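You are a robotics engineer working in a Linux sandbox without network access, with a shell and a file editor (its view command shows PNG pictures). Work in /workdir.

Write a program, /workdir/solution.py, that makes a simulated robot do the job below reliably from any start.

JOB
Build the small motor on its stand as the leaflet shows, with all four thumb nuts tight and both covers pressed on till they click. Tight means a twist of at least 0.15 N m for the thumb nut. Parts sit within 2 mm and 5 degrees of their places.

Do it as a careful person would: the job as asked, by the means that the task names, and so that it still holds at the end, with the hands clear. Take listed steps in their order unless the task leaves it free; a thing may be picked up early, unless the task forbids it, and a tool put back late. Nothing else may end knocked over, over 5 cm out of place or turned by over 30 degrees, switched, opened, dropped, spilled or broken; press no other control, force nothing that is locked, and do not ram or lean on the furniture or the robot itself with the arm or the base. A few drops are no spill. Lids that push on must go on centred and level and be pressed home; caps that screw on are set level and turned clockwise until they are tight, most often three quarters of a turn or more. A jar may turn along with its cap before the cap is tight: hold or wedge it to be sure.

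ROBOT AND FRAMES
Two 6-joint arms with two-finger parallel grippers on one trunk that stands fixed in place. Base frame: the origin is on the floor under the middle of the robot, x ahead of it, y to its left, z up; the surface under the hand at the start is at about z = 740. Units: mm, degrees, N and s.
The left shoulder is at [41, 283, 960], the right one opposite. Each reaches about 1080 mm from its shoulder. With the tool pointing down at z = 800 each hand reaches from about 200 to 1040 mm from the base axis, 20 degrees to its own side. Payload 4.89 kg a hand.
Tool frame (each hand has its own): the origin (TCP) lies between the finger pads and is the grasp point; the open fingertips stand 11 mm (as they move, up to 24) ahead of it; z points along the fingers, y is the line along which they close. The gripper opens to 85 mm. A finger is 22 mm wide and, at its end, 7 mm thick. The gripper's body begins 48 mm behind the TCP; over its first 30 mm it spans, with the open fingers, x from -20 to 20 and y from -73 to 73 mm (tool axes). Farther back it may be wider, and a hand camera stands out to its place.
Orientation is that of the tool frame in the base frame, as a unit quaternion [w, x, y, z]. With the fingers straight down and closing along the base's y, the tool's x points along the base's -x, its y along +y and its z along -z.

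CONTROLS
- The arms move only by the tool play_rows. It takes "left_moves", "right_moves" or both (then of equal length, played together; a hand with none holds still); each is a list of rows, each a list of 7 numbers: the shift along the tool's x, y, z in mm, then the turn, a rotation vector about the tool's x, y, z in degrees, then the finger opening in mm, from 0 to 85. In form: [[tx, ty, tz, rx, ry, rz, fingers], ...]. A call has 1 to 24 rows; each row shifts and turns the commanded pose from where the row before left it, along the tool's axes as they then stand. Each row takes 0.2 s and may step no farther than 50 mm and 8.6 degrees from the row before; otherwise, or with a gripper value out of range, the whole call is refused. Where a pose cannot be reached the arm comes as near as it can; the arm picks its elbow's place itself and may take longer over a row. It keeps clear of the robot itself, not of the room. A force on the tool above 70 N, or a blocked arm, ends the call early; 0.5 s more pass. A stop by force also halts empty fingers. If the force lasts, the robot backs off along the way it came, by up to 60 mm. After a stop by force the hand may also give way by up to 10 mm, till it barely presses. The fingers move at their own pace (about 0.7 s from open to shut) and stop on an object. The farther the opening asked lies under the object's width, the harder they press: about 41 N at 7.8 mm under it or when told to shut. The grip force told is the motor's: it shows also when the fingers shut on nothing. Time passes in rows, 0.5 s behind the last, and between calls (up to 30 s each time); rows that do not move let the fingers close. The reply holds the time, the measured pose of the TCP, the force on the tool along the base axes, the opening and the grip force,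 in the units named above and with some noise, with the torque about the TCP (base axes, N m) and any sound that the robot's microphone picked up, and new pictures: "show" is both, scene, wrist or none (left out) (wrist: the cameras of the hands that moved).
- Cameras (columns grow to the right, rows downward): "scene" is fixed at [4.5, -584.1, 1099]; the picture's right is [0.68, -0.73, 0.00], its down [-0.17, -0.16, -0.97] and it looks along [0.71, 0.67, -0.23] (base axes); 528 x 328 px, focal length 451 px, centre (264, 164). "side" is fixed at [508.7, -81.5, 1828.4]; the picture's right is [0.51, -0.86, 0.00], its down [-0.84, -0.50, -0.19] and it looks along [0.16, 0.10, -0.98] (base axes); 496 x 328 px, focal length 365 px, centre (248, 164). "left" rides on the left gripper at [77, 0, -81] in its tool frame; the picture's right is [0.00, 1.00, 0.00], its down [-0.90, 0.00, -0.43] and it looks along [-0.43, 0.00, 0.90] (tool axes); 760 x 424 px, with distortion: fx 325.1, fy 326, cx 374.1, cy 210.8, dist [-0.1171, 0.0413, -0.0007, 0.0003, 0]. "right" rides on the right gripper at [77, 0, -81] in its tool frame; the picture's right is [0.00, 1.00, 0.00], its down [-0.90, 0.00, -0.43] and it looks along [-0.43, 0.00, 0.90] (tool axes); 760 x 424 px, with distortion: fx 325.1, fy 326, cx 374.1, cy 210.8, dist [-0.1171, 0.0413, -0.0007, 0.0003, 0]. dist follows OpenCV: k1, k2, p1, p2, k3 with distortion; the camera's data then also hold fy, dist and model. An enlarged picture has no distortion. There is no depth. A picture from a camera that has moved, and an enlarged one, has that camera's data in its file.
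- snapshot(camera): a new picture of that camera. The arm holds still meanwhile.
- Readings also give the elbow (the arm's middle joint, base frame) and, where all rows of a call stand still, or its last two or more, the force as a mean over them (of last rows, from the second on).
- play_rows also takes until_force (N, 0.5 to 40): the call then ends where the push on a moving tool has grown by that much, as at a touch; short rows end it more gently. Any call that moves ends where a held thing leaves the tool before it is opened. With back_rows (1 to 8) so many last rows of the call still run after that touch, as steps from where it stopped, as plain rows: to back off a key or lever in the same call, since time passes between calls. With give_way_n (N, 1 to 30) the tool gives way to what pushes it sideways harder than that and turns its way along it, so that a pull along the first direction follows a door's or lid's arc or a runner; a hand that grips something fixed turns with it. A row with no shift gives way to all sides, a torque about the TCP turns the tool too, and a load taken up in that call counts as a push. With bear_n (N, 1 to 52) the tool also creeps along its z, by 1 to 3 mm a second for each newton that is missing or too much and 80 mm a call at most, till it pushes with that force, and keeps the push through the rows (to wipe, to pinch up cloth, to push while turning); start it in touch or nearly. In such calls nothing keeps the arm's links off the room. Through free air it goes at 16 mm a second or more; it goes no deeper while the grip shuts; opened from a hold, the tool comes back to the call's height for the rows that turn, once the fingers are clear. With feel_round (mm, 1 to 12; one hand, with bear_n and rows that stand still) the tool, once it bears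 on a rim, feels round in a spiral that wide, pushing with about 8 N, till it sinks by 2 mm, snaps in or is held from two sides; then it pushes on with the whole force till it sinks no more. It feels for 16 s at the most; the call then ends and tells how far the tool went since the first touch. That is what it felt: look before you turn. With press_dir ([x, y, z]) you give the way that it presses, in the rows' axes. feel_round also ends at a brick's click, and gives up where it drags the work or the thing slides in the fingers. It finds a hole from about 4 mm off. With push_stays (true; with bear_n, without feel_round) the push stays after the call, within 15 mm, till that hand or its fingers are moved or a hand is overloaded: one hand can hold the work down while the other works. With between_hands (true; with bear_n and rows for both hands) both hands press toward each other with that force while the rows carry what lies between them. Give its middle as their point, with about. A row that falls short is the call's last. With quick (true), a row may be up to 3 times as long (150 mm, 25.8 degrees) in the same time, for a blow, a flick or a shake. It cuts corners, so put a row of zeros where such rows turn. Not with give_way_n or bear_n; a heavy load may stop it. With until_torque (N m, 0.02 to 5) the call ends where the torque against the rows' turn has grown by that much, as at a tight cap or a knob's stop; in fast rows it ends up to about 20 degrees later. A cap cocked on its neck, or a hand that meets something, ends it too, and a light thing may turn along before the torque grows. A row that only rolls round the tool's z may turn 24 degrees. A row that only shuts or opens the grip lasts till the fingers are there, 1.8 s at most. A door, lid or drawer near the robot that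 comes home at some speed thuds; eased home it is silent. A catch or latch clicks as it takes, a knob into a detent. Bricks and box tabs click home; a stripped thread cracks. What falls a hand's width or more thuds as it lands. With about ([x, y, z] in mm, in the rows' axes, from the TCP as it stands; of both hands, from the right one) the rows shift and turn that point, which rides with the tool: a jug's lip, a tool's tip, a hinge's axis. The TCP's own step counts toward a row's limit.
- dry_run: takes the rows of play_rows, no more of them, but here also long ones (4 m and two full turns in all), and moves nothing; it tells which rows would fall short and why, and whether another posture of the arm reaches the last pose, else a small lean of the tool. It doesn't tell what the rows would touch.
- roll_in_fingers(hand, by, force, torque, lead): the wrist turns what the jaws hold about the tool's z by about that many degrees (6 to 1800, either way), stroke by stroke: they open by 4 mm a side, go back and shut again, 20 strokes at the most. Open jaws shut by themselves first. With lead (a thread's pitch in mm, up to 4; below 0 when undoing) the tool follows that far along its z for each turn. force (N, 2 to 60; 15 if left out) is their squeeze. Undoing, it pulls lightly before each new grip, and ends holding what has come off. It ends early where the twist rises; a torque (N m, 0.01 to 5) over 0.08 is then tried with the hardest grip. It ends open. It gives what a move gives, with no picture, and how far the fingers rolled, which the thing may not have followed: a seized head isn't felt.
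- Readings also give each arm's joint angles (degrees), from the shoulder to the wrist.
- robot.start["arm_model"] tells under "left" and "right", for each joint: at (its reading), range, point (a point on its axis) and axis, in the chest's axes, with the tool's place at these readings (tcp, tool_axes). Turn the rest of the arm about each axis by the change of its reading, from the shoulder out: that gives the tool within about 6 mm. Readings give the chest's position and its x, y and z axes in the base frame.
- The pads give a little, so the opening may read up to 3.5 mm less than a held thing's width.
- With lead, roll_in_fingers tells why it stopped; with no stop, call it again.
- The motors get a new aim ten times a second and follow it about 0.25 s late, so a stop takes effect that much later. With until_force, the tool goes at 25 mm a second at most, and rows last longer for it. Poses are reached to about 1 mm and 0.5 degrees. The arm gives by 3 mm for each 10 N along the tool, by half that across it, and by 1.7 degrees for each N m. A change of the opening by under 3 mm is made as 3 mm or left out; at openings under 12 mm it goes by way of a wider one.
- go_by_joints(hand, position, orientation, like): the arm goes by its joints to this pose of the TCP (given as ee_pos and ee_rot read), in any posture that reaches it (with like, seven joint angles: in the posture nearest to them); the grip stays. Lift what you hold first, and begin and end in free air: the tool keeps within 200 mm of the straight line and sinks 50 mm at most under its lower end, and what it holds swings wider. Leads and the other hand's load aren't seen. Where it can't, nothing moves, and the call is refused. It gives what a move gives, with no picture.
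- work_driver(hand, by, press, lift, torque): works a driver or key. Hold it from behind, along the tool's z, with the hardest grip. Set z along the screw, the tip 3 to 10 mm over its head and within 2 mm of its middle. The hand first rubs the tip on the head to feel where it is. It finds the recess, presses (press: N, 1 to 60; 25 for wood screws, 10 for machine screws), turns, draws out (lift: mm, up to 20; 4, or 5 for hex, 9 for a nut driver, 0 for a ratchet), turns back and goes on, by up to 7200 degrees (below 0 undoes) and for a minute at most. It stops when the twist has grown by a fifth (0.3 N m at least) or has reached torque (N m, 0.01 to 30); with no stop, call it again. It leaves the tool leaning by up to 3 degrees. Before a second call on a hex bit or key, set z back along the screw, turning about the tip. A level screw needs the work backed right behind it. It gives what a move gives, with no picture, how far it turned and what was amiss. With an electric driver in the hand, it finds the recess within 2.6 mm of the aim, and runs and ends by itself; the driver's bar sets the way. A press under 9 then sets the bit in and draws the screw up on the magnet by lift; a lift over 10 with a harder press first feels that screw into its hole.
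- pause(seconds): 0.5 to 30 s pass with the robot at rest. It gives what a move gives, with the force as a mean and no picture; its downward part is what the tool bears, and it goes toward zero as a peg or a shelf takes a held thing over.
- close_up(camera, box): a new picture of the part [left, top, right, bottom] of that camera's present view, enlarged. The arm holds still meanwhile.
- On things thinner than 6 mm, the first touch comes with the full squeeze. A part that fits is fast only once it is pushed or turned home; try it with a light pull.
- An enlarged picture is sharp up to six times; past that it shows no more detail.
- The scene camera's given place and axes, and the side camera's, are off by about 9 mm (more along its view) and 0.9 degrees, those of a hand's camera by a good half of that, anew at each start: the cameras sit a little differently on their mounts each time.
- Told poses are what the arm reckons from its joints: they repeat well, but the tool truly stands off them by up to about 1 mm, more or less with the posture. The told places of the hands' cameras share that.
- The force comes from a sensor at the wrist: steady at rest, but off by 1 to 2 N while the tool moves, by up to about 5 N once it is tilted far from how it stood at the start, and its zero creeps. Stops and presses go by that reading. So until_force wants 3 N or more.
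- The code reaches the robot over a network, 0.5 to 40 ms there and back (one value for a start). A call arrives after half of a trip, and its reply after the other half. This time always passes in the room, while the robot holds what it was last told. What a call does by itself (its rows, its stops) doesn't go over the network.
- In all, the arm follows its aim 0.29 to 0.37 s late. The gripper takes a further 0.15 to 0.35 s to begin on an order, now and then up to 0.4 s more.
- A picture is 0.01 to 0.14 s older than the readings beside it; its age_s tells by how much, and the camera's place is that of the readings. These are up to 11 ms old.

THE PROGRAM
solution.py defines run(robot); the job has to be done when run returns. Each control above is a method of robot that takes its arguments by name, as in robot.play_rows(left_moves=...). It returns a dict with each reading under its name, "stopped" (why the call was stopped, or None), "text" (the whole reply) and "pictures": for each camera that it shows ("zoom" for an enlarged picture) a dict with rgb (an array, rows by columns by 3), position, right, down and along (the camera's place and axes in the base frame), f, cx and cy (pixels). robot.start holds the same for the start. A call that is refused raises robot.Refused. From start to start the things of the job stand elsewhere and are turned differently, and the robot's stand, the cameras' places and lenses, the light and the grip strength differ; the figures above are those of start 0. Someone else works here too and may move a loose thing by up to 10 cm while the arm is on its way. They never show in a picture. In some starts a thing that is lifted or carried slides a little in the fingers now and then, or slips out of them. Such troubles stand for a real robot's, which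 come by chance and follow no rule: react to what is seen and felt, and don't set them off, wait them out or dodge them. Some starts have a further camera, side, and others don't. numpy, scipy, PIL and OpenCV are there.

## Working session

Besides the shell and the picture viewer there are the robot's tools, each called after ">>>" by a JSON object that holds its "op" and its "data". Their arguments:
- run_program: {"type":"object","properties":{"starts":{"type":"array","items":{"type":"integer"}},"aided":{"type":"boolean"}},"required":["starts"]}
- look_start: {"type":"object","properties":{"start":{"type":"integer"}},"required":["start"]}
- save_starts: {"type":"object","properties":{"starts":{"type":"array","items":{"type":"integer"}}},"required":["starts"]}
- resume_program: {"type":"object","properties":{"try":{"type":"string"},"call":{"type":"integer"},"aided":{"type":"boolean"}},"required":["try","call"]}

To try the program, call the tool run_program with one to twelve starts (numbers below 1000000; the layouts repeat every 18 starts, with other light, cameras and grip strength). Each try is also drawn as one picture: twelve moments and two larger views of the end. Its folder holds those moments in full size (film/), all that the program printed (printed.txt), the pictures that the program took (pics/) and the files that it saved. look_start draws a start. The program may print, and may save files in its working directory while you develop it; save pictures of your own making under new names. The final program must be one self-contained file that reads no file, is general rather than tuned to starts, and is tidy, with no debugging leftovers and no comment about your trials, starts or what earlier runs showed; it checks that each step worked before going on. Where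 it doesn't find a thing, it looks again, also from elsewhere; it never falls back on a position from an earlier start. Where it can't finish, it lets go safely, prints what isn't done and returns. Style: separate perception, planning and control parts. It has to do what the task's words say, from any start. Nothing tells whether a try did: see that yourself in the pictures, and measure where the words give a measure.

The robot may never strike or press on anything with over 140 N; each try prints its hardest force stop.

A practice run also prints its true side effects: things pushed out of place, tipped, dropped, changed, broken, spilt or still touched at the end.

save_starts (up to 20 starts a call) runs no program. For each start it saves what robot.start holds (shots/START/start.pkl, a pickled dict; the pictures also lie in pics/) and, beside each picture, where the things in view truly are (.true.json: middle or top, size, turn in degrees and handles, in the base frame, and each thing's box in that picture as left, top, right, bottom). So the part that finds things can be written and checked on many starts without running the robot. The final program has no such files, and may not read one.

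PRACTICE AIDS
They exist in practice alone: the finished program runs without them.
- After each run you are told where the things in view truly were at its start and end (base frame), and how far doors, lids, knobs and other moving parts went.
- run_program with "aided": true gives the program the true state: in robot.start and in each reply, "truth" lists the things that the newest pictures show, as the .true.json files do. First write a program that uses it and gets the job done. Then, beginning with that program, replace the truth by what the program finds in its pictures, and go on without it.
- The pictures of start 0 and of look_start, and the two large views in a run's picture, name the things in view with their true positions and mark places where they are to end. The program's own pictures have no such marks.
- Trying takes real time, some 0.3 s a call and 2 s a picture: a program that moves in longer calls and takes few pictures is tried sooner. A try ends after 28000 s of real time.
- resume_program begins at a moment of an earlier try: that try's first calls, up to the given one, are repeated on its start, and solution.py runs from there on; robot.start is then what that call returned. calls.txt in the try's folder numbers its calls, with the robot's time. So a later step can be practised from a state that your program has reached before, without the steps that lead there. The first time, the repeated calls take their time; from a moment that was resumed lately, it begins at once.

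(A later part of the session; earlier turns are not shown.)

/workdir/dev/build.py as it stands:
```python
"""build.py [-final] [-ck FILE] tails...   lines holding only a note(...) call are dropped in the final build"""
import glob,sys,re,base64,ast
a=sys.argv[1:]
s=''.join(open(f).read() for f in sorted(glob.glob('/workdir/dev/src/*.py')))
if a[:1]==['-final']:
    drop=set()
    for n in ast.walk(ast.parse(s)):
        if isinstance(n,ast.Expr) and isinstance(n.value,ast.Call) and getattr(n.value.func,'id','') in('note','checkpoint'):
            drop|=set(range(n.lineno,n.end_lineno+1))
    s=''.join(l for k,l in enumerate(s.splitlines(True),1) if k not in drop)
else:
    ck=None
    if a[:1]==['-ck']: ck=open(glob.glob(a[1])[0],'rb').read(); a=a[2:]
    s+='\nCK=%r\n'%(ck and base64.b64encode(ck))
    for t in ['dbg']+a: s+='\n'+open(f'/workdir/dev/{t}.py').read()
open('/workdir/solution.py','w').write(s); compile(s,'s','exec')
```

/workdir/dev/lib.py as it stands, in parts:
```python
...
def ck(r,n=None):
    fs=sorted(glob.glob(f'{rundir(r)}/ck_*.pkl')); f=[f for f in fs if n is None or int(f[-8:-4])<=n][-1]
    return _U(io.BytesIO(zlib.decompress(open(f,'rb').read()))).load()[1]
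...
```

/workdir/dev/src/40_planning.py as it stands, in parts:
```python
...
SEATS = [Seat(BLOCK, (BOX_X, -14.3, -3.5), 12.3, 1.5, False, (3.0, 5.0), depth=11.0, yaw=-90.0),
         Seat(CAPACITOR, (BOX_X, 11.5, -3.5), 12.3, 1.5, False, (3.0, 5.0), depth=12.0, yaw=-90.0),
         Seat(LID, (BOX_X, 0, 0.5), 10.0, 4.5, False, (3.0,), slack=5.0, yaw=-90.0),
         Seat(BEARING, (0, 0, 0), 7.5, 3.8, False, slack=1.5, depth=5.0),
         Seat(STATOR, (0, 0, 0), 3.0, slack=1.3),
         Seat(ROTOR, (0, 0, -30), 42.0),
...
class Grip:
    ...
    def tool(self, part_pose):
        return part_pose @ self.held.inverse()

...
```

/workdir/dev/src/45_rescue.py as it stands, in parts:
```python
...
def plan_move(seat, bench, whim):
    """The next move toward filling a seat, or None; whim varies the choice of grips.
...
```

```bash
cd /workdir && cat dev/t_plan2.py; export OMP_NUM_THREADS=1 OPENBLAS_NUM_THREADS=1; python /tmp/a.py | tail -15
```

```text
from t_plan import *
for s in map(int,sys.argv[1:]):
    b=layout(s); o=[]; t0=time.process_time()
    for seat in SEATS:
        n=seat.kind.name.split()[-1][:4]
        for k in range(5):
            if not b.likeliest(seat.kind): o.append(n+'?'); break
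            q=plan_move(seat,b,lambda:0)
            if q is None: o.append(n+':NONE'); b.loose.remove(b.likeliest(seat.kind)[0]); break
            b.loose.remove(q.part)
            if q.grip.lean or q.cost>25 or not q.fits: o.append(f"{q.part.kind.name.split()[-1][:4]}:{q.grip.side[0]}{int(q.grip.lean)}/{int(q.cost)}{'' if q.fits else '>'}")
            if q.fits: break
            b.loose.append(Part(q.part.kind,q.goal,1))
        b.fitted.append(seat)
    print(s,ST[s],' '.join(o),'t',round(time.process_time()-t0),flush=True)
<[750.62 100.42 784.4 ] r[ 0.    0.   -0.01]> <[750.62 100.42 783.57] r[ 0.    0.   -0.01]>
<[629.38 198.93 767.55] r[ -43.54 -164.63   -3.81]> 1.8589634540824882
9.1 left 0 24.0 14.0 150.37474020536786 1.0012450201231606
9.2 right 0 24.0 14.0 150.37474020536786 1.0012450201231606
6.5 left -10 24.0 14.0 -29.625259794632143 1.8589634540824882
6.6 right -10 24.0 14.0 -29.625259794632143 1.8589634540824882
11.7 left 0 24.0 7.0 150.37474020536786 1.0879957160765261
11.8 right 0 24.0 7.0 150.37474020536786 1.0879957160765261
9.5 left -10 24.0 7.0 -29.625259794632143 1.8589634540824882
9.6 right -10 24.0 7.0 -29.625259794632143 1.8589634540824882
9.7 left -40 20.0 14.0 60.37474020536786 2.410035830809587
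9.2 left 42 20.0 14.0 -119.62525979463214 3.419202033073798
9.1 left -48 20.0 14.0 60.37474020536786 5.7499535519526574
10.4 left -40 20.0 7.0 60.37474020536786 4.599910829617308
[]
```

```bash
cd /workdir && export OMP_NUM_THREADS=1 OPENBLAS_NUM_THREADS=1; (cd dev && python t_plan2.py 0 4); cat > /tmp/a.py <<'E'
import sys; sys.path.insert(0,'/workdir/dev')
from lib import *
b=ck('022_start0',149)
print(b.bench.letdowns)
pl=plan_move(SEATS[0],b.bench,lambda:0); print(pl.grip.side,pl.grip.lean,pl.grip.width,pl.grip.tool(pl.source),pl.goal,pl.cost)
E
python /tmp/a.py
```

```text
0 (750, 100) bear:l4/20 slee:l4/19 t 25
4 (850, 0) bear:l8/24 stat:l4/10 roto:l8/9 bear:l30/40> shie:r4/12 slee:l4/20 slee:r4/20 nut:l4/11 nut:r4/11 cove:r4/9 t 18
[array([660.65, 250.44, 748.17]), array([630.06, 198.54, 749.  ])]
left -48 20.0 <[635.8  208.68 767.73] r[  67.92 -117.2    30.24]> <[660.65 262.84 749.  ] r[  -0.   -127.28  127.28]> 9.081784867285021
```

>>> {"op": "run_program", "data": {"starts": [0,1,2,3,4,5,6,7,8,9,10,11], "aided": true}}

```text
start 0: the program ran to its end; ended at 1017 s after 693 calls; force stops 0; side effects: none; picture: runs/023_start0/film.png
truly, at the start (base frame, mm): ball bearing middle [567.0, -41.0, 745.0], turned 26.0 degrees; finned stator middle [737.0, 394.0, 772.0], turned -17.0 degrees; motor rotor middle [570.0, 223.0, 806.0], turned -127.0 degrees; ball bearing middle [582.0, 116.0, 745.0], turned -163.0 degrees; rear end shield middle [839.0, -100.0, 751.0], turned -90.0 degrees; spacer sleeve middle [808.0, -314.0, 746.0], turned 121.0 degrees; spacer sleeve middle [862.0, 113.0, 746.0], turned -128.0 degrees; spacer sleeve middle [885.0, 56.0, 746.0], turned 59.0 degrees; spacer sleeve middle [533.0, 57.0, 746.0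], turned 161.0 degrees; encoder wheel middle [682.0, -260.0, 747.0], turned -139.0 degrees; run capacitor middle [727.0, 309.0, 753.0], turned -89.0 degrees; terminal block middle [700.0, 269.0, 752.0], turned -19.0 degrees; thumb nut middle [644.0, -133.0, 745.0], turned 153.0 degrees; thumb nut middle [644.0, -86.0, 745.0], turned 78.0 degrees; thumb nut middle [630.0, -176.0, 745.0], turned -109.0 degrees; thumb nut middle [731.0, -155.0, 745.0], turned -176.0 degrees
truly, at the end (base frame, mm): ball bearing middle [750.0, 100.0, 789.0], turned 28.0 degrees; finned stator middle [750.0, 100.0, 816.0], turned -14.0 degrees; motor rotor middle [750.0, 100.0, 820.0], turned -31.0 degrees; ball bearing middle [750.0, 100.0, 854.0], turned -160.0 degrees; rear end shield middle [750.0, 100.0, 856.0], turned -91.0 degrees; spacer sleeve middle [715.0, 66.0, 862.0], turned 132.0 degrees; spacer sleeve middle [716.0, 135.0, 862.0], turned -175.0 degrees; spacer sleeve middle [785.0, 65.0, 862.0], turned 29.0 degrees; spacer sleeve middle [785.0, 135.0, 862.0], turned 161.0 degrees; encoder wheel middle [750.0, 100.0, 876.0], turned -139.0 degrees; run capacitor middle [678.0, 112.0, 794.0], turned -90.0 degrees; terminal block middle [678.0, 86.0, 793.0], turned -91.0 degrees; thumb nut middle [715.0, 135.0, 878.0], turned 138.0 degrees; thumb nut middle [785.0, 65.0, 878.0], turned -13.0 degrees; thumb nut middle [715.0, 65.0, 878.0], turned -155.0 degrees; thumb nut middle [785.0, 135.0, 878.0], turned -161.0 degrees
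[]

start 1: the program ran to its end; ended at 1214 s after 747 calls; force stops 0; side effects: none; picture: runs/023_start1/film.png
truly, at the start (base frame, mm): ball bearing middle [731.0, -44.0, 745.0], turned -51.0 degrees; finned stator middle [901.0, 454.0, 772.0], turned -106.0 degrees; motor rotor middle [772.0, 476.0, 806.0], turned -133.0 degrees; ball bearing middle [725.0, 296.0, 745.0], turned 51.0 degrees; rear end shield middle [809.0, -190.0, 751.0], turned -88.0 degrees; spacer sleeve middle [886.0, -39.0, 746.0], turned 146.0 degrees; spacer sleeve middle [557.0, -211.0, 746.0], turned 170.0 degrees; spacer sleeve middle [630.0, -205.0, 746.0], turned 152.0 degrees; spacer sleeve middle [606.0, -103.0, 746.0], turned 160.0 degrees; encoder wheel middle [636.0, -260.0, 747.0], turned 109.0 degrees; run capacitor middle [612.0, 3.0, 753.0], turned 74.0 degrees; terminal block middle [586.0, 113.0, 752.0], turned -165.0 degrees; thumb nut middle [891.0, 225.0, 745.0], turned 84.0 degrees; thumb nut middle [788.0, -85.0, 745.0], turned -164.0 degrees; thumb nut middle [730.0, 220.0, 745.0], turned -50.0 degrees; thumb nut middle [668.0, -57.0, 745.0], turned -84.0 degrees
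truly, at the end (base frame, mm): ball bearing middle [750.0, 100.0, 854.0], turned -50.0 degrees; finned stator middle [750.0, 100.0, 816.0], turned -113.0 degrees; motor rotor middle [750.0, 99.0, 820.0], turned 116.0 degrees; ball bearing middle [750.0, 99.0, 789.0], turned 49.0 degrees; rear end shield middle [750.0, 100.0, 856.0], turned -90.0 degrees; spacer sleeve middle [715.0, 134.0, 862.0], turned -44.0 degrees; spacer sleeve middle [716.0, 65.0, 862.0], turned 171.0 degrees; spacer sleeve middle [785.0, 64.0, 862.0], turned 85.0 degrees; spacer sleeve middle [785.0, 135.0, 862.0], turned 160.0 degrees; encoder wheel middle [750.0, 99.0, 876.0], turned 109.0 degrees; run capacitor middle [678.0, 111.0, 794.0], turned 90.0 degrees; terminal block middle [678.0, 86.0, 793.0], turned -90.0 degrees; thumb nut middle [785.0, 65.0, 878.0], turned 70.0 degrees; thumb nut middle [715.0, 65.0, 878.0], turned -149.0 degrees; thumb nut middle [715.0, 135.0, 878.0], turned -5.0 degrees; thumb nut middle [785.0, 135.0, 878.0], turned -73.0 degrees
[]

start 2: the program ran to its end; ended at 1422 s after 1102 calls; force stops 0; side effects: none; picture: runs/023_start2/film.png
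truly, at the start (base frame, mm): ball bearing middle [819.0, 266.0, 745.0], turned -38.0 degrees; finned stator middle [838.0, 522.0, 772.0], turned -169.0 degrees; motor rotor middle [603.0, 514.0, 806.0], turned 69.0 degrees; ball bearing middle [546.0, 109.0, 745.0], turned 123.0 degrees; rear end shield middle [616.0, -149.0, 751.0], turned -117.0 degrees; spacer sleeve middle [646.0, 266.0, 746.0], turned 138.0 degrees; spacer sleeve middle [624.0, -353.0, 746.0], turned 73.0 degrees; spacer sleeve middle [728.0, -276.0, 746.0], turned -150.0 degrees; spacer sleeve middle [924.0, -53.0, 746.0], turned 132.0 degrees; encoder wheel middle [572.0, 36.0, 747.0], turned 94.0 degrees; run capacitor middle [878.0, 391.0, 753.0], turned 130.0 degrees; terminal block middle [686.0, 314.0, 752.0], turned 20.0 degrees; thumb nut middle [866.0, 125.0, 745.0], turned -172.0 degrees; thumb nut middle [752.0, -39.0, 745.0], turned -84.0 degrees; thumb nut middle [793.0, 33.0, 745.0], turned 53.0 degrees; thumb nut middle [662.0, 33.0, 745.0], turned -105.0 degrees
truly, at the end (base frame, mm): ball bearing middle [750.0, 150.0, 854.0], turned 44.0 degrees; finned stator middle [750.0, 150.0, 816.0], turned -28.0 degrees; motor rotor middle [750.0, 150.0, 820.0], turned 69.0 degrees; ball bearing middle [750.0, 150.0, 789.0], turned 123.0 degrees; rear end shield middle [750.0, 151.0, 856.0], turned -90.0 degrees; spacer sleeve middle [785.0, 185.0, 862.0], turned -146.0 degrees; spacer sleeve middle [785.0, 115.0, 862.0], turned -149.0 degrees; spacer sleeve middle [715.0, 185.0, 862.0], turned 88.0 degrees; encoder wheel middle [750.0, 150.0, 876.0], turned 82.0 degrees; run capacitor middle [678.0, 162.0, 794.0], turned -90.0 degrees; terminal block middle [678.0, 136.0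, 793.0], turned 90.0 degrees; thumb nut middle [785.0, 115.0, 878.0], turned 128.0 degrees; thumb nut middle [785.0, 185.0, 878.0], turned -71.0 degrees; thumb nut middle [715.0, 185.0, 878.0], turned -21.0 degrees; thumb nut middle [715.0, 116.0, 873.0], turned -105.0 degrees; encoder cover middle [750.0, 151.0, 874.0], turned -88.0 degrees
[]

start 3: the program ran to its end; ended at 856 s after 593 calls; force stops 0; side effects: none; picture: runs/023_start3/film.png
truly, at the start (base frame, mm): ball bearing middle [851.0, 176.0, 745.0], turned -174.0 degrees; finned stator middle [713.0, 445.0, 772.0], turned -70.0 degrees; motor rotor middle [630.0, 157.0, 806.0], turned -119.0 degrees; ball bearing middle [567.0, 67.0, 745.0], turned 165.0 degrees; rear end shield middle [810.0, -204.0, 751.0], turned -23.0 degrees; spacer sleeve middle [732.0, -117.0, 746.0], turned 101.0 degrees; spacer sleeve middle [598.0, -40.0, 746.0], turned -38.0 degrees; spacer sleeve middle [681.0, 157.0, 746.0], turned -95.0 degrees; spacer sleeve middle [577.0, -221.0, 746.0], turned 154.0 degrees; encoder wheel middle [777.0, -79.0, 747.0], turned 147.0 degrees; run capacitor middle [582.0, -96.0, 753.0], turned -137.0 degrees; terminal block middle [595.0, 383.0, 752.0], turned 130.0 degrees; thumb nut middle [716.0, 199.0, 745.0], turned -74.0 degrees; thumb nut middle [736.0, -380.0, 745.0], turned 125.0 degrees; thumb nut middle [692.0, -117.0, 745.0], turned -50.0 degrees; thumb nut middle [735.0, -296.0, 745.0], turned -61.0 degrees
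truly, at the end (base frame, mm): ball bearing middle [750.0, 50.0, 854.0], turned -99.0 degrees; finned stator middle [750.0, 49.0, 816.0], turned -70.0 degrees; motor rotor middle [750.0, 49.0, 820.0], turned -130.0 degrees; ball bearing middle [750.0, 49.0, 789.0], turned -180.0 degrees; rear end shield middle [750.0, 50.0, 856.0], turned -90.0 degrees; spacer sleeve middle [715.0, 15.0, 862.0], turned 100.0 degrees; spacer sleeve middle [785.0, 85.0, 862.0], turned -39.0 degrees; spacer sleeve middle [785.0, 15.0, 862.0], turned 150.0 degrees; encoder wheel middle [750.0, 50.0, 876.0], turned 147.0 degrees; run capacitor middle [678.0, 61.0, 794.0], turned -90.0 degrees; terminal block middle [678.0, 36.0, 793.0], turned 90.0 degrees; thumb nut middle [785.0, 85.0, 878.0], turned -56.0 degrees; thumb nut middle [715.0, 15.0, 878.0], turned 138.0 degrees; thumb nut middle [715.0, 85.0, 878.0], turned -66.0 degrees; thumb nut middle [785.0, 15.0, 878.0], turned -76.0 degrees; encoder cover middle [750.0, 50.0, 874.0], turned -90.0 degrees
[]

start 4: the program ran to its end; ended at 1822 s after 1411 calls; force stops 0; side effects: none; picture: runs/023_start4/film.png
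truly, at the start (base frame, mm): ball bearing middle [968.0, 35.0, 745.0], turned 96.0 degrees; finned stator middle [885.0, 382.0, 772.0], turned 32.0 degrees; motor rotor middle [764.0, 395.0, 806.0], turned 180.0 degrees; ball bearing middle [967.0, 250.0, 745.0], turned 27.0 degrees; rear end shield middle [912.0, -148.0, 751.0], turned 22.0 degrees; spacer sleeve middle [736.0, -385.0, 746.0], turned -54.0 degrees; spacer sleeve middle [630.0, -294.0, 746.0], turned -35.0 degrees; spacer sleeve middle [816.0, -375.0, 746.0], turned -122.0 degrees; spacer sleeve middle [665.0, -151.0, 746.0], turned -9.0 degrees; encoder wheel middle [917.0, -345.0, 747.0], turned -151.0 degrees; run capacitor middle [785.0, 194.0, 753.0], turned 138.0 degrees; terminal block middle [652.0, 115.0, 752.0], turned -108.0 degrees; thumb nut middle [683.0, 21.0, 745.0], turned 2.0 degrees; thumb nut middle [809.0, -230.0, 745.0], turned -13.0 degrees; thumb nut middle [885.0, -238.0, 745.0], turned -9.0 degrees; thumb nut middle [711.0, -108.0, 745.0], turned 72.0 degrees
truly, at the end (base frame, mm): ball bearing middle [849.0, 0.0, 854.0], turned 157.0 degrees; finned stator middle [850.0, 0.0, 816.0], turned 17.0 degrees; motor rotor middle [849.0, 0.0, 820.0], turned 164.0 degrees; ball bearing middle [849.0, 0.0, 789.0], turned 0.0 degrees; rear end shield middle [850.0, 0.0, 856.0], turned -90.0 degrees; spacer sleeve middle [885.0, -35.0, 862.0], turned -49.0 degrees; spacer sleeve middle [815.0, -35.0, 862.0], turned -32.0 degrees; spacer sleeve middle [815.0, 35.0, 862.0], turned -117.0 degrees; spacer sleeve middle [885.0, 35.0, 862.0], turned -4.0 degrees; encoder wheel middle [849.0, 0.0, 876.0], turned -151.0 degrees; run capacitor middle [778.0, 11.0, 794.0], turned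 -90.0 degrees; terminal block middle [778.0, -15.0, 793.0], turned -90.0 degrees; thumb nut middle [885.0, 35.0, 873.0], turned -180.0 degrees; thumb nut middle [815.0, -35.0, 878.0], turned 45.0 degrees; thumb nut middle [885.0, -35.0, 878.0], turned -8.0 degrees; thumb nut middle [815.0, 35.0, 878.0], turned 27.0 degrees
[]

start 5: the program ran to its end; ended at 1127 s after 754 calls; force stops 0; side effects: none; picture: runs/023_start5/film.png
truly, at the start (base frame, mm): ball bearing middle [779.0, 327.0, 745.0], turned 71.0 degrees; finned stator middle [853.0, 475.0, 772.0], turned -99.0 degrees; motor rotor middle [688.0, 282.0, 806.0], turned 162.0 degrees; ball bearing middle [626.0, 221.0, 745.0], turned -20.0 degrees; rear end shield middle [883.0, -153.0, 751.0], turned 84.0 degrees; spacer sleeve middle [936.0, 32.0, 746.0], turned -161.0 degrees; spacer sleeve middle [833.0, 188.0, 746.0], turned -52.0 degrees; spacer sleeve middle [691.0, -198.0, 746.0], turned -78.0 degrees; encoder wheel middle [619.0, -293.0, 747.0], turned 15.0 degrees; run capacitor middle [744.0, 269.0, 753.0], turned -108.0 degrees; terminal block middle [629.0, 51.0, 752.0], turned -160.0 degrees; thumb nut middle [647.0, -86.0, 745.0], turned -25.0 degrees; thumb nut middle [720.0, -274.0, 745.0], turned 158.0 degrees; thumb nut middle [720.0, -112.0, 745.0], turned 44.0 degrees; thumb nut middle [703.0, -45.0, 745.0], turned 108.0 degrees; encoder cover middle [617.0, -14.0, 758.0], turned -17.0 degrees
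truly, at the end (base frame, mm): ball bearing middle [800.0, 99.0, 854.0], turned 68.0 degrees; finned stator middle [800.0, 100.0, 816.0], turned -98.0 degrees; motor rotor middle [800.0, 99.0, 820.0], turned 162.0 degrees; ball bearing middle [800.0, 99.0, 789.0], turned -22.0 degrees; rear end shield middle [800.0, 100.0, 856.0], turned 90.0 degrees; spacer sleeve middle [835.0, 65.0, 862.0], turned 153.0 degrees; spacer sleeve middle [765.0, 134.0, 862.0], turned 40.0 degrees; spacer sleeve middle [765.0, 64.0, 862.0], turned -30.0 degrees; spacer sleeve middle [835.0, 134.0, 862.0], turned -79.0 degrees; encoder wheel middle [800.0, 99.0, 876.0], turned 15.0 degrees; run capacitor middle [728.0, 111.0, 794.0], turned 91.0 degrees; thumb nut middle [835.0, 65.0, 878.0], turned -11.0 degrees; thumb nut middle [765.0, 135.0, 878.0], turned 158.0 degrees; thumb nut middle [765.0, 65.0, 878.0], turned 59.0 degrees; thumb nut middle [835.0, 135.0, 878.0], turned 123.0 degrees; encoder cover middle [800.0, 100.0, 874.0], turned -17.0 degrees
[]

start 6: the program ran to its end; ended at 951 s after 441 calls; force stops 0; side effects: none; picture: runs/023_start6/film.png
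truly, at the start (base frame, mm): ball bearing middle [656.0, 302.0, 745.0], turned 132.0 degrees; finned stator middle [734.0, 471.0, 772.0], turned -85.0 degrees; motor rotor middle [988.0, 275.0, 806.0], turned -119.0 degrees; ball bearing middle [853.0, 440.0, 745.0], turned 44.0 degrees; rear end shield middle [997.0, 12.0, 751.0], turned 53.0 degrees; spacer sleeve middle [843.0, -20.0, 746.0], turned -117.0 degrees; spacer sleeve middle [847.0, 85.0, 746.0], turned 3.0 degrees; spacer sleeve middle [641.0, 90.0, 746.0], turned -87.0 degrees; spacer sleeve middle [979.0, 199.0, 746.0], turned -170.0 degrees; encoder wheel middle [736.0, 70.0, 747.0], turned -38.0 degrees; run capacitor middle [834.0, 359.0, 753.0], turned 87.0 degrees; terminal block middle [660.0, 175.0, 752.0], turned 59.0 degrees; thumb nut middle [729.0, -192.0, 745.0], turned -20.0 degrees; thumb nut middle [824.0, 33.0, 745.0], turned 155.0 degrees; thumb nut middle [644.0, -119.0, 745.0], turned 30.0 degrees; thumb nut middle [760.0, 17.0, 745.0], turned 176.0 degrees
truly, at the end (base frame, mm): ball bearing middle [850.0, 199.0, 789.0], turned 134.0 degrees; finned stator middle [850.0, 200.0, 816.0], turned -85.0 degrees; motor rotor middle [989.0, 276.0, 806.0], turned -131.0 degrees; ball bearing middle [853.0, 440.0, 745.0], turned 44.0 degrees; rear end shield middle [997.0, 12.0, 751.0], turned 53.0 degrees; spacer sleeve middle [843.0, -20.0, 746.0], turned -117.0 degrees; spacer sleeve middle [847.0, 85.0, 746.0], turned 3.0 degrees; spacer sleeve middle [641.0, 90.0, 746.0], turned -87.0 degrees; spacer sleeve middle [979.0, 199.0, 746.0], turned -170.0 degrees; encoder wheel middle [736.0, 70.0, 747.0], turned -38.0 degrees; run capacitor middle [778.0, 211.0, 794.0],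 turned 90.0 degrees; terminal block middle [778.0, 186.0, 793.0], turned 90.0 degrees; thumb nut middle [729.0, -192.0, 745.0], turned -20.0 degrees; thumb nut middle [824.0, 33.0, 745.0], turned 155.0 degrees; thumb nut middle [644.0, -119.0, 745.0], turned 30.0 degrees; thumb nut middle [760.0, 17.0, 745.0], turned 176.0 degrees
[('fit the rotor', "the rotor isn't to be found")]

start 7: the program ran to its end; ended at 996 s after 678 calls; force stops 0; side effects: none; picture: runs/023_start7/film.png
truly, at the start (base frame, mm): ball bearing middle [650.0, 569.0, 745.0], turned 162.0 degrees; finned stator middle [798.0, 486.0, 772.0], turned 84.0 degrees; motor rotor middle [752.0, 287.0, 806.0], turned 169.0 degrees; ball bearing middle [652.0, -46.0, 745.0], turned 84.0 degrees; rear end shield middle [777.0, -49.0, 751.0], turned -143.0 degrees; spacer sleeve middle [575.0, -208.0, 746.0], turned -83.0 degrees; spacer sleeve middle [626.0, -242.0, 746.0], turned 2.0 degrees; spacer sleeve middle [937.0, -82.0, 746.0], turned -80.0 degrees; spacer sleeve middle [832.0, 46.0, 746.0], turned -84.0 degrees; encoder wheel middle [559.0, 77.0, 747.0], turned -28.0 degrees; run capacitor middle [580.0, 327.0, 753.0], turned -151.0 degrees; terminal block middle [637.0, 342.0, 752.0], turned 89.0 degrees; thumb nut middle [685.0, -91.0, 745.0], turned -78.0 degrees; thumb nut middle [580.0, -38.0, 745.0], turned 31.0 degrees; thumb nut middle [576.0, 138.0, 745.0], turned -151.0 degrees; thumb nut middle [831.0, -177.0, 745.0], turned 67.0 degrees
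truly, at the end (base frame, mm): ball bearing middle [750.0, 150.0, 789.0], turned 158.0 degrees; finned stator middle [751.0, 150.0, 816.0], turned 85.0 degrees; motor rotor middle [750.0, 150.0, 820.0], turned 169.0 degrees; ball bearing middle [750.0, 151.0, 854.0], turned 113.0 degrees; rear end shield middle [750.0, 150.0, 856.0], turned 180.0 degrees; spacer sleeve middle [785.0, 185.0, 862.0], turned -85.0 degrees; spacer sleeve middle [785.0, 115.0, 862.0], turned 13.0 degrees; spacer sleeve middle [715.0, 185.0, 862.0], turned -126.0 degrees; spacer sleeve middle [715.0, 115.0, 862.0], turned 4.0 degrees; encoder wheel middle [750.0, 150.0, 876.0], turned -28.0 degrees; run capacitor middle [678.0, 161.0, 794.0], turned 90.0 degrees; terminal block middle [678.0, 136.0, 793.0], turned 90.0 degrees; thumb nut middle [715.0, 115.0, 878.0], turned -63.0 degrees; thumb nut middle [785.0, 185.0, 878.0], turned 45.0 degrees; thumb nut middle [785.0, 115.0, 878.0], turned 149.0 degrees; thumb nut middle [715.0, 185.0, 878.0], turned 51.0 degrees
[]

start 8: the program ran to its end; ended at 1929 s after 1004 calls; force stops 0; side effects: none; picture: runs/023_start8/film.png
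truly, at the start (base frame, mm): ball bearing middle [976.0, 85.0, 745.0], turned -103.0 degrees; finned stator middle [687.0, 132.0, 772.0], turned -163.0 degrees; motor rotor middle [969.0, 181.0, 806.0], turned 140.0 degrees; ball bearing middle [809.0, -27.0, 745.0], turned 147.0 degrees; rear end shield middle [905.0, -90.0, 751.0], turned -95.0 degrees; spacer sleeve middle [976.0, -110.0, 746.0], turned -152.0 degrees; spacer sleeve middle [858.0, 233.0, 746.0], turned -180.0 degrees; spacer sleeve middle [739.0, -15.0, 746.0], turned 48.0 degrees; spacer sleeve middle [679.0, 42.0, 746.0], turned -171.0 degrees; encoder wheel middle [784.0, -216.0, 747.0], turned -95.0 degrees; run capacitor middle [813.0, 249.0, 753.0], turned -175.0 degrees; terminal block middle [733.0, 349.0, 752.0], turned 176.0 degrees; thumb nut middle [861.0, -173.0, 745.0], turned 94.0 degrees; thumb nut middle [778.0, -117.0, 745.0], turned 135.0 degrees; thumb nut middle [994.0, 32.0, 745.0], turned -132.0 degrees; thumb nut middle [820.0, -334.0, 745.0], turned -83.0 degrees
truly, at the end (base frame, mm): ball bearing middle [849.0, 100.0, 854.0], turned -39.0 degrees; finned stator middle [849.0, 100.0, 816.0], turned -163.0 degrees; motor rotor middle [849.0, 100.0, 820.0], turned 141.0 degrees; ball bearing middle [850.0, 100.0, 789.0], turned -156.0 degrees; rear end shield middle [930.0, -279.0, 751.0], turned -180.0 degrees; spacer sleeve middle [976.0, -110.0, 746.0], turned -152.0 degrees; spacer sleeve middle [858.0, 233.0, 746.0], turned -180.0 degrees; spacer sleeve middle [739.0, -15.0, 746.0], turned 48.0 degrees; spacer sleeve middle [679.0, 42.0, 746.0], turned -171.0 degrees; encoder wheel middle [784.0, -216.0, 747.0], turned -95.0 degrees; run capacitor middle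 [778.0, 111.0, 794.0], turned 91.0 degrees; terminal block middle [778.0, 85.0, 793.0], turned 91.0 degrees; thumb nut middle [861.0, -173.0, 745.0], turned 94.0 degrees; thumb nut middle [778.0, -117.0, 745.0], turned 135.0 degrees; thumb nut middle [994.0, 32.0, 745.0], turned -132.0 degrees; thumb nut middle [820.0, -334.0, 745.0], turned -83.0 degrees
[('fit the rear end shield', "the rear end shield can't be brought to its place")]

start 9: the program ran to its end; ended at 1056 s after 726 calls; force stops 0; side effects: wm capacitor on the floor; picture: runs/023_start9/film.png
truly, at the start (base frame, mm): ball bearing middle [732.0, 369.0, 745.0], turned -41.0 degrees; finned stator middle [945.0, 408.0, 772.0], turned -23.0 degrees; motor rotor middle [795.0, 359.0, 806.0], turned 165.0 degrees; ball bearing middle [905.0, 215.0, 745.0], turned -58.0 degrees; rear end shield middle [957.0, -241.0, 751.0], turned 105.0 degrees; spacer sleeve middle [981.0, 80.0, 746.0], turned 97.0 degrees; spacer sleeve middle [695.0, -182.0, 746.0], turned -178.0 degrees; spacer sleeve middle [665.0, -10.0, 746.0], turned 45.0 degrees; spacer sleeve middle [617.0, 112.0, 746.0], turned 131.0 degrees; encoder wheel middle [717.0, -50.0, 747.0], turned -61.0 degrees; run capacitor middle [780.0, 436.0, 753.0], turned -178.0 degrees; terminal block middle [754.0, 269.0, 752.0], turned 131.0 degrees; thumb nut middle [676.0, 255.0, 745.0], turned 160.0 degrees; thumb nut middle [769.0, -142.0, 745.0], turned -129.0 degrees; thumb nut middle [947.0, 8.0, 745.0], turned 153.0 degrees; thumb nut middle [792.0, -191.0, 745.0], turned 133.0 degrees
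truly, at the end (base frame, mm): ball bearing middle [800.0, 99.0, 854.0], turned -46.0 degrees; finned stator middle [800.0, 99.0, 816.0], turned -23.0 degrees; motor rotor middle [800.0, 99.0, 820.0], turned 165.0 degrees; ball bearing middle [800.0, 99.0, 789.0], turned -135.0 degrees; rear end shield middle [800.0, 99.0, 856.0], turned 90.0 degrees; spacer sleeve middle [765.0, 134.0, 862.0], turned 95.0 degrees; spacer sleeve middle [765.0, 64.0, 862.0], turned -179.0 degrees; spacer sleeve middle [835.0, 64.0, 862.0], turned 15.0 degrees; spacer sleeve middle [834.0, 134.0, 862.0], turned 135.0 degrees; encoder wheel middle [800.0, 99.0, 876.0], turned -61.0 degrees; run capacitor middle [392.0, 139.0, 9.0], turned 121.0 degrees; terminal block middle [727.0, 85.0, 793.0], turned 90.0 degrees; thumb nut middle [835.0, 134.0, 878.0], turned 174.0 degrees; thumb nut middle [765.0, 64.0, 878.0], turned -76.0 degrees; thumb nut middle [765.0, 134.0, 878.0], turned 138.0 degrees; thumb nut middle [835.0, 64.0, 878.0], turned 134.0 degrees
[('fit the capacitor', "the capacitor isn't to be found")]

start 10: the program ran to its end; ended at 1311 s after 829 calls; force stops 0; side effects: none; picture: runs/023_start10/film.png
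truly, at the start (base frame, mm): ball bearing middle [762.0, 310.0, 745.0], turned -147.0 degrees; finned stator middle [785.0, 464.0, 772.0], turned 0.0 degrees; motor rotor middle [668.0, 211.0, 806.0], turned -114.0 degrees; ball bearing middle [538.0, 87.0, 745.0], turned 91.0 degrees; rear end shield middle [870.0, -288.0, 751.0], turned -106.0 degrees; spacer sleeve middle [599.0, 178.0, 746.0], turned 72.0 degrees; spacer sleeve middle [525.0, -341.0, 746.0], turned -48.0 degrees; spacer sleeve middle [559.0, -139.0, 746.0], turned -82.0 degrees; spacer sleeve middle [643.0, -151.0, 746.0], turned -43.0 degrees; encoder wheel middle [727.0, -128.0, 747.0], turned -109.0 degrees; run capacitor middle [647.0, 354.0, 753.0], turned -33.0 degrees; terminal block middle [495.0, 132.0, 752.0], turned 43.0 degrees; thumb nut middle [580.0, -94.0, 745.0], turned 51.0 degrees; thumb nut middle [819.0, 131.0, 745.0], turned -119.0 degrees; thumb nut middle [655.0, -240.0, 745.0], turned 28.0 degrees; thumb nut middle [648.0, -101.0, 745.0], turned -140.0 degrees
truly, at the end (base frame, mm): ball bearing middle [700.0, 50.0, 854.0], turned -71.0 degrees; finned stator middle [699.0, 50.0, 816.0], turned 0.0 degrees; motor rotor middle [700.0, 50.0, 820.0], turned -114.0 degrees; ball bearing middle [700.0, 50.0, 789.0], turned 90.0 degrees; rear end shield middle [700.0, 50.0, 856.0], turned -90.0 degrees; spacer sleeve middle [735.0, 85.0, 862.0], turned 71.0 degrees; spacer sleeve middle [735.0, 15.0, 862.0], turned -128.0 degrees; spacer sleeve middle [665.0, 85.0, 862.0], turned -102.0 degrees; encoder wheel middle [700.0, 50.0, 876.0], turned -150.0 degrees; run capacitor middle [628.0, 61.0, 794.0], turned 90.0 degrees; terminal block middle [628.0, 36.0, 793.0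], turned 90.0 degrees; thumb nut middle [735.0, 85.0, 878.0], turned 66.0 degrees; thumb nut middle [665.0, 85.0, 878.0], turned -118.0 degrees; thumb nut middle [665.0, 15.0, 878.0], turned 44.0 degrees; thumb nut middle [735.0, 15.0, 878.0], turned -155.0 degrees; encoder cover middle [700.0, 50.0, 874.0], turned -23.0 degrees
[]

start 11: the program ran to its end; ended at 1276 s after 809 calls; force stops 0; side effects: none; picture: runs/023_start11/film.png
truly, at the start (base frame, mm): ball bearing middle [886.0, 183.0, 745.0], turned -34.0 degrees; finned stator middle [817.0, 428.0, 772.0], turned 158.0 degrees; motor rotor middle [714.0, 210.0, 806.0], turned 81.0 degrees; ball bearing middle [590.0, 11.0, 745.0], turned -131.0 degrees; rear end shield middle [837.0, -203.0, 751.0], turned -122.0 degrees; spacer sleeve middle [668.0, -216.0, 746.0], turned 79.0 degrees; spacer sleeve middle [585.0, -152.0, 746.0], turned 7.0 degrees; spacer sleeve middle [714.0, -250.0, 746.0], turned 128.0 degrees; encoder wheel middle [845.0, 38.0, 747.0], turned -178.0 degrees; run capacitor middle [604.0, -81.0, 753.0], turned 78.0 degrees; terminal block middle [565.0, 475.0, 752.0], turned 80.0 degrees; thumb nut middle [883.0, 103.0, 745.0], turned 137.0 degrees; thumb nut middle [692.0, -90.0, 745.0], turned 137.0 degrees; thumb nut middle [653.0, -329.0, 745.0], turned 2.0 degrees; thumb nut middle [697.0, -316.0, 745.0], turned 138.0 degrees; encoder cover middle [607.0, -258.0, 758.0], turned -41.0 degrees
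truly, at the end (base frame, mm): ball bearing middle [750.0, 50.0, 854.0], turned -39.0 degrees; finned stator middle [749.0, 50.0, 816.0], turned 160.0 degrees; motor rotor middle [750.0, 50.0, 820.0], turned 81.0 degrees; ball bearing middle [750.0, 50.0, 789.0], turned -113.0 degrees; rear end shield middle [750.0, 50.0, 856.0], turned -90.0 degrees; spacer sleeve middle [785.0, 15.0, 862.0], turned 79.0 degrees; spacer sleeve middle [785.0, 85.0, 862.0], turned 6.0 degrees; spacer sleeve middle [715.0, 15.0, 862.0], turned 128.0 degrees; spacer sleeve middle [715.0, 85.0, 862.0], turned -151.0 degrees; encoder wheel middle [750.0, 50.0, 876.0], turned -57.0 degrees; run capacitor middle [678.0, 61.0, 794.0], turned 90.0 degrees; terminal block middle [678.0, 35.0, 793.0], turned 90.0 degrees; thumb nut middle [715.0, 85.0, 878.0], turned 152.0 degrees; thumb nut middle [785.0, 85.0, 878.0], turned 153.0 degrees; thumb nut middle [785.0, 15.0, 878.0], turned 6.0 degrees; thumb nut middle [715.0, 15.0, 878.0], turned 138.0 degrees
[]
```

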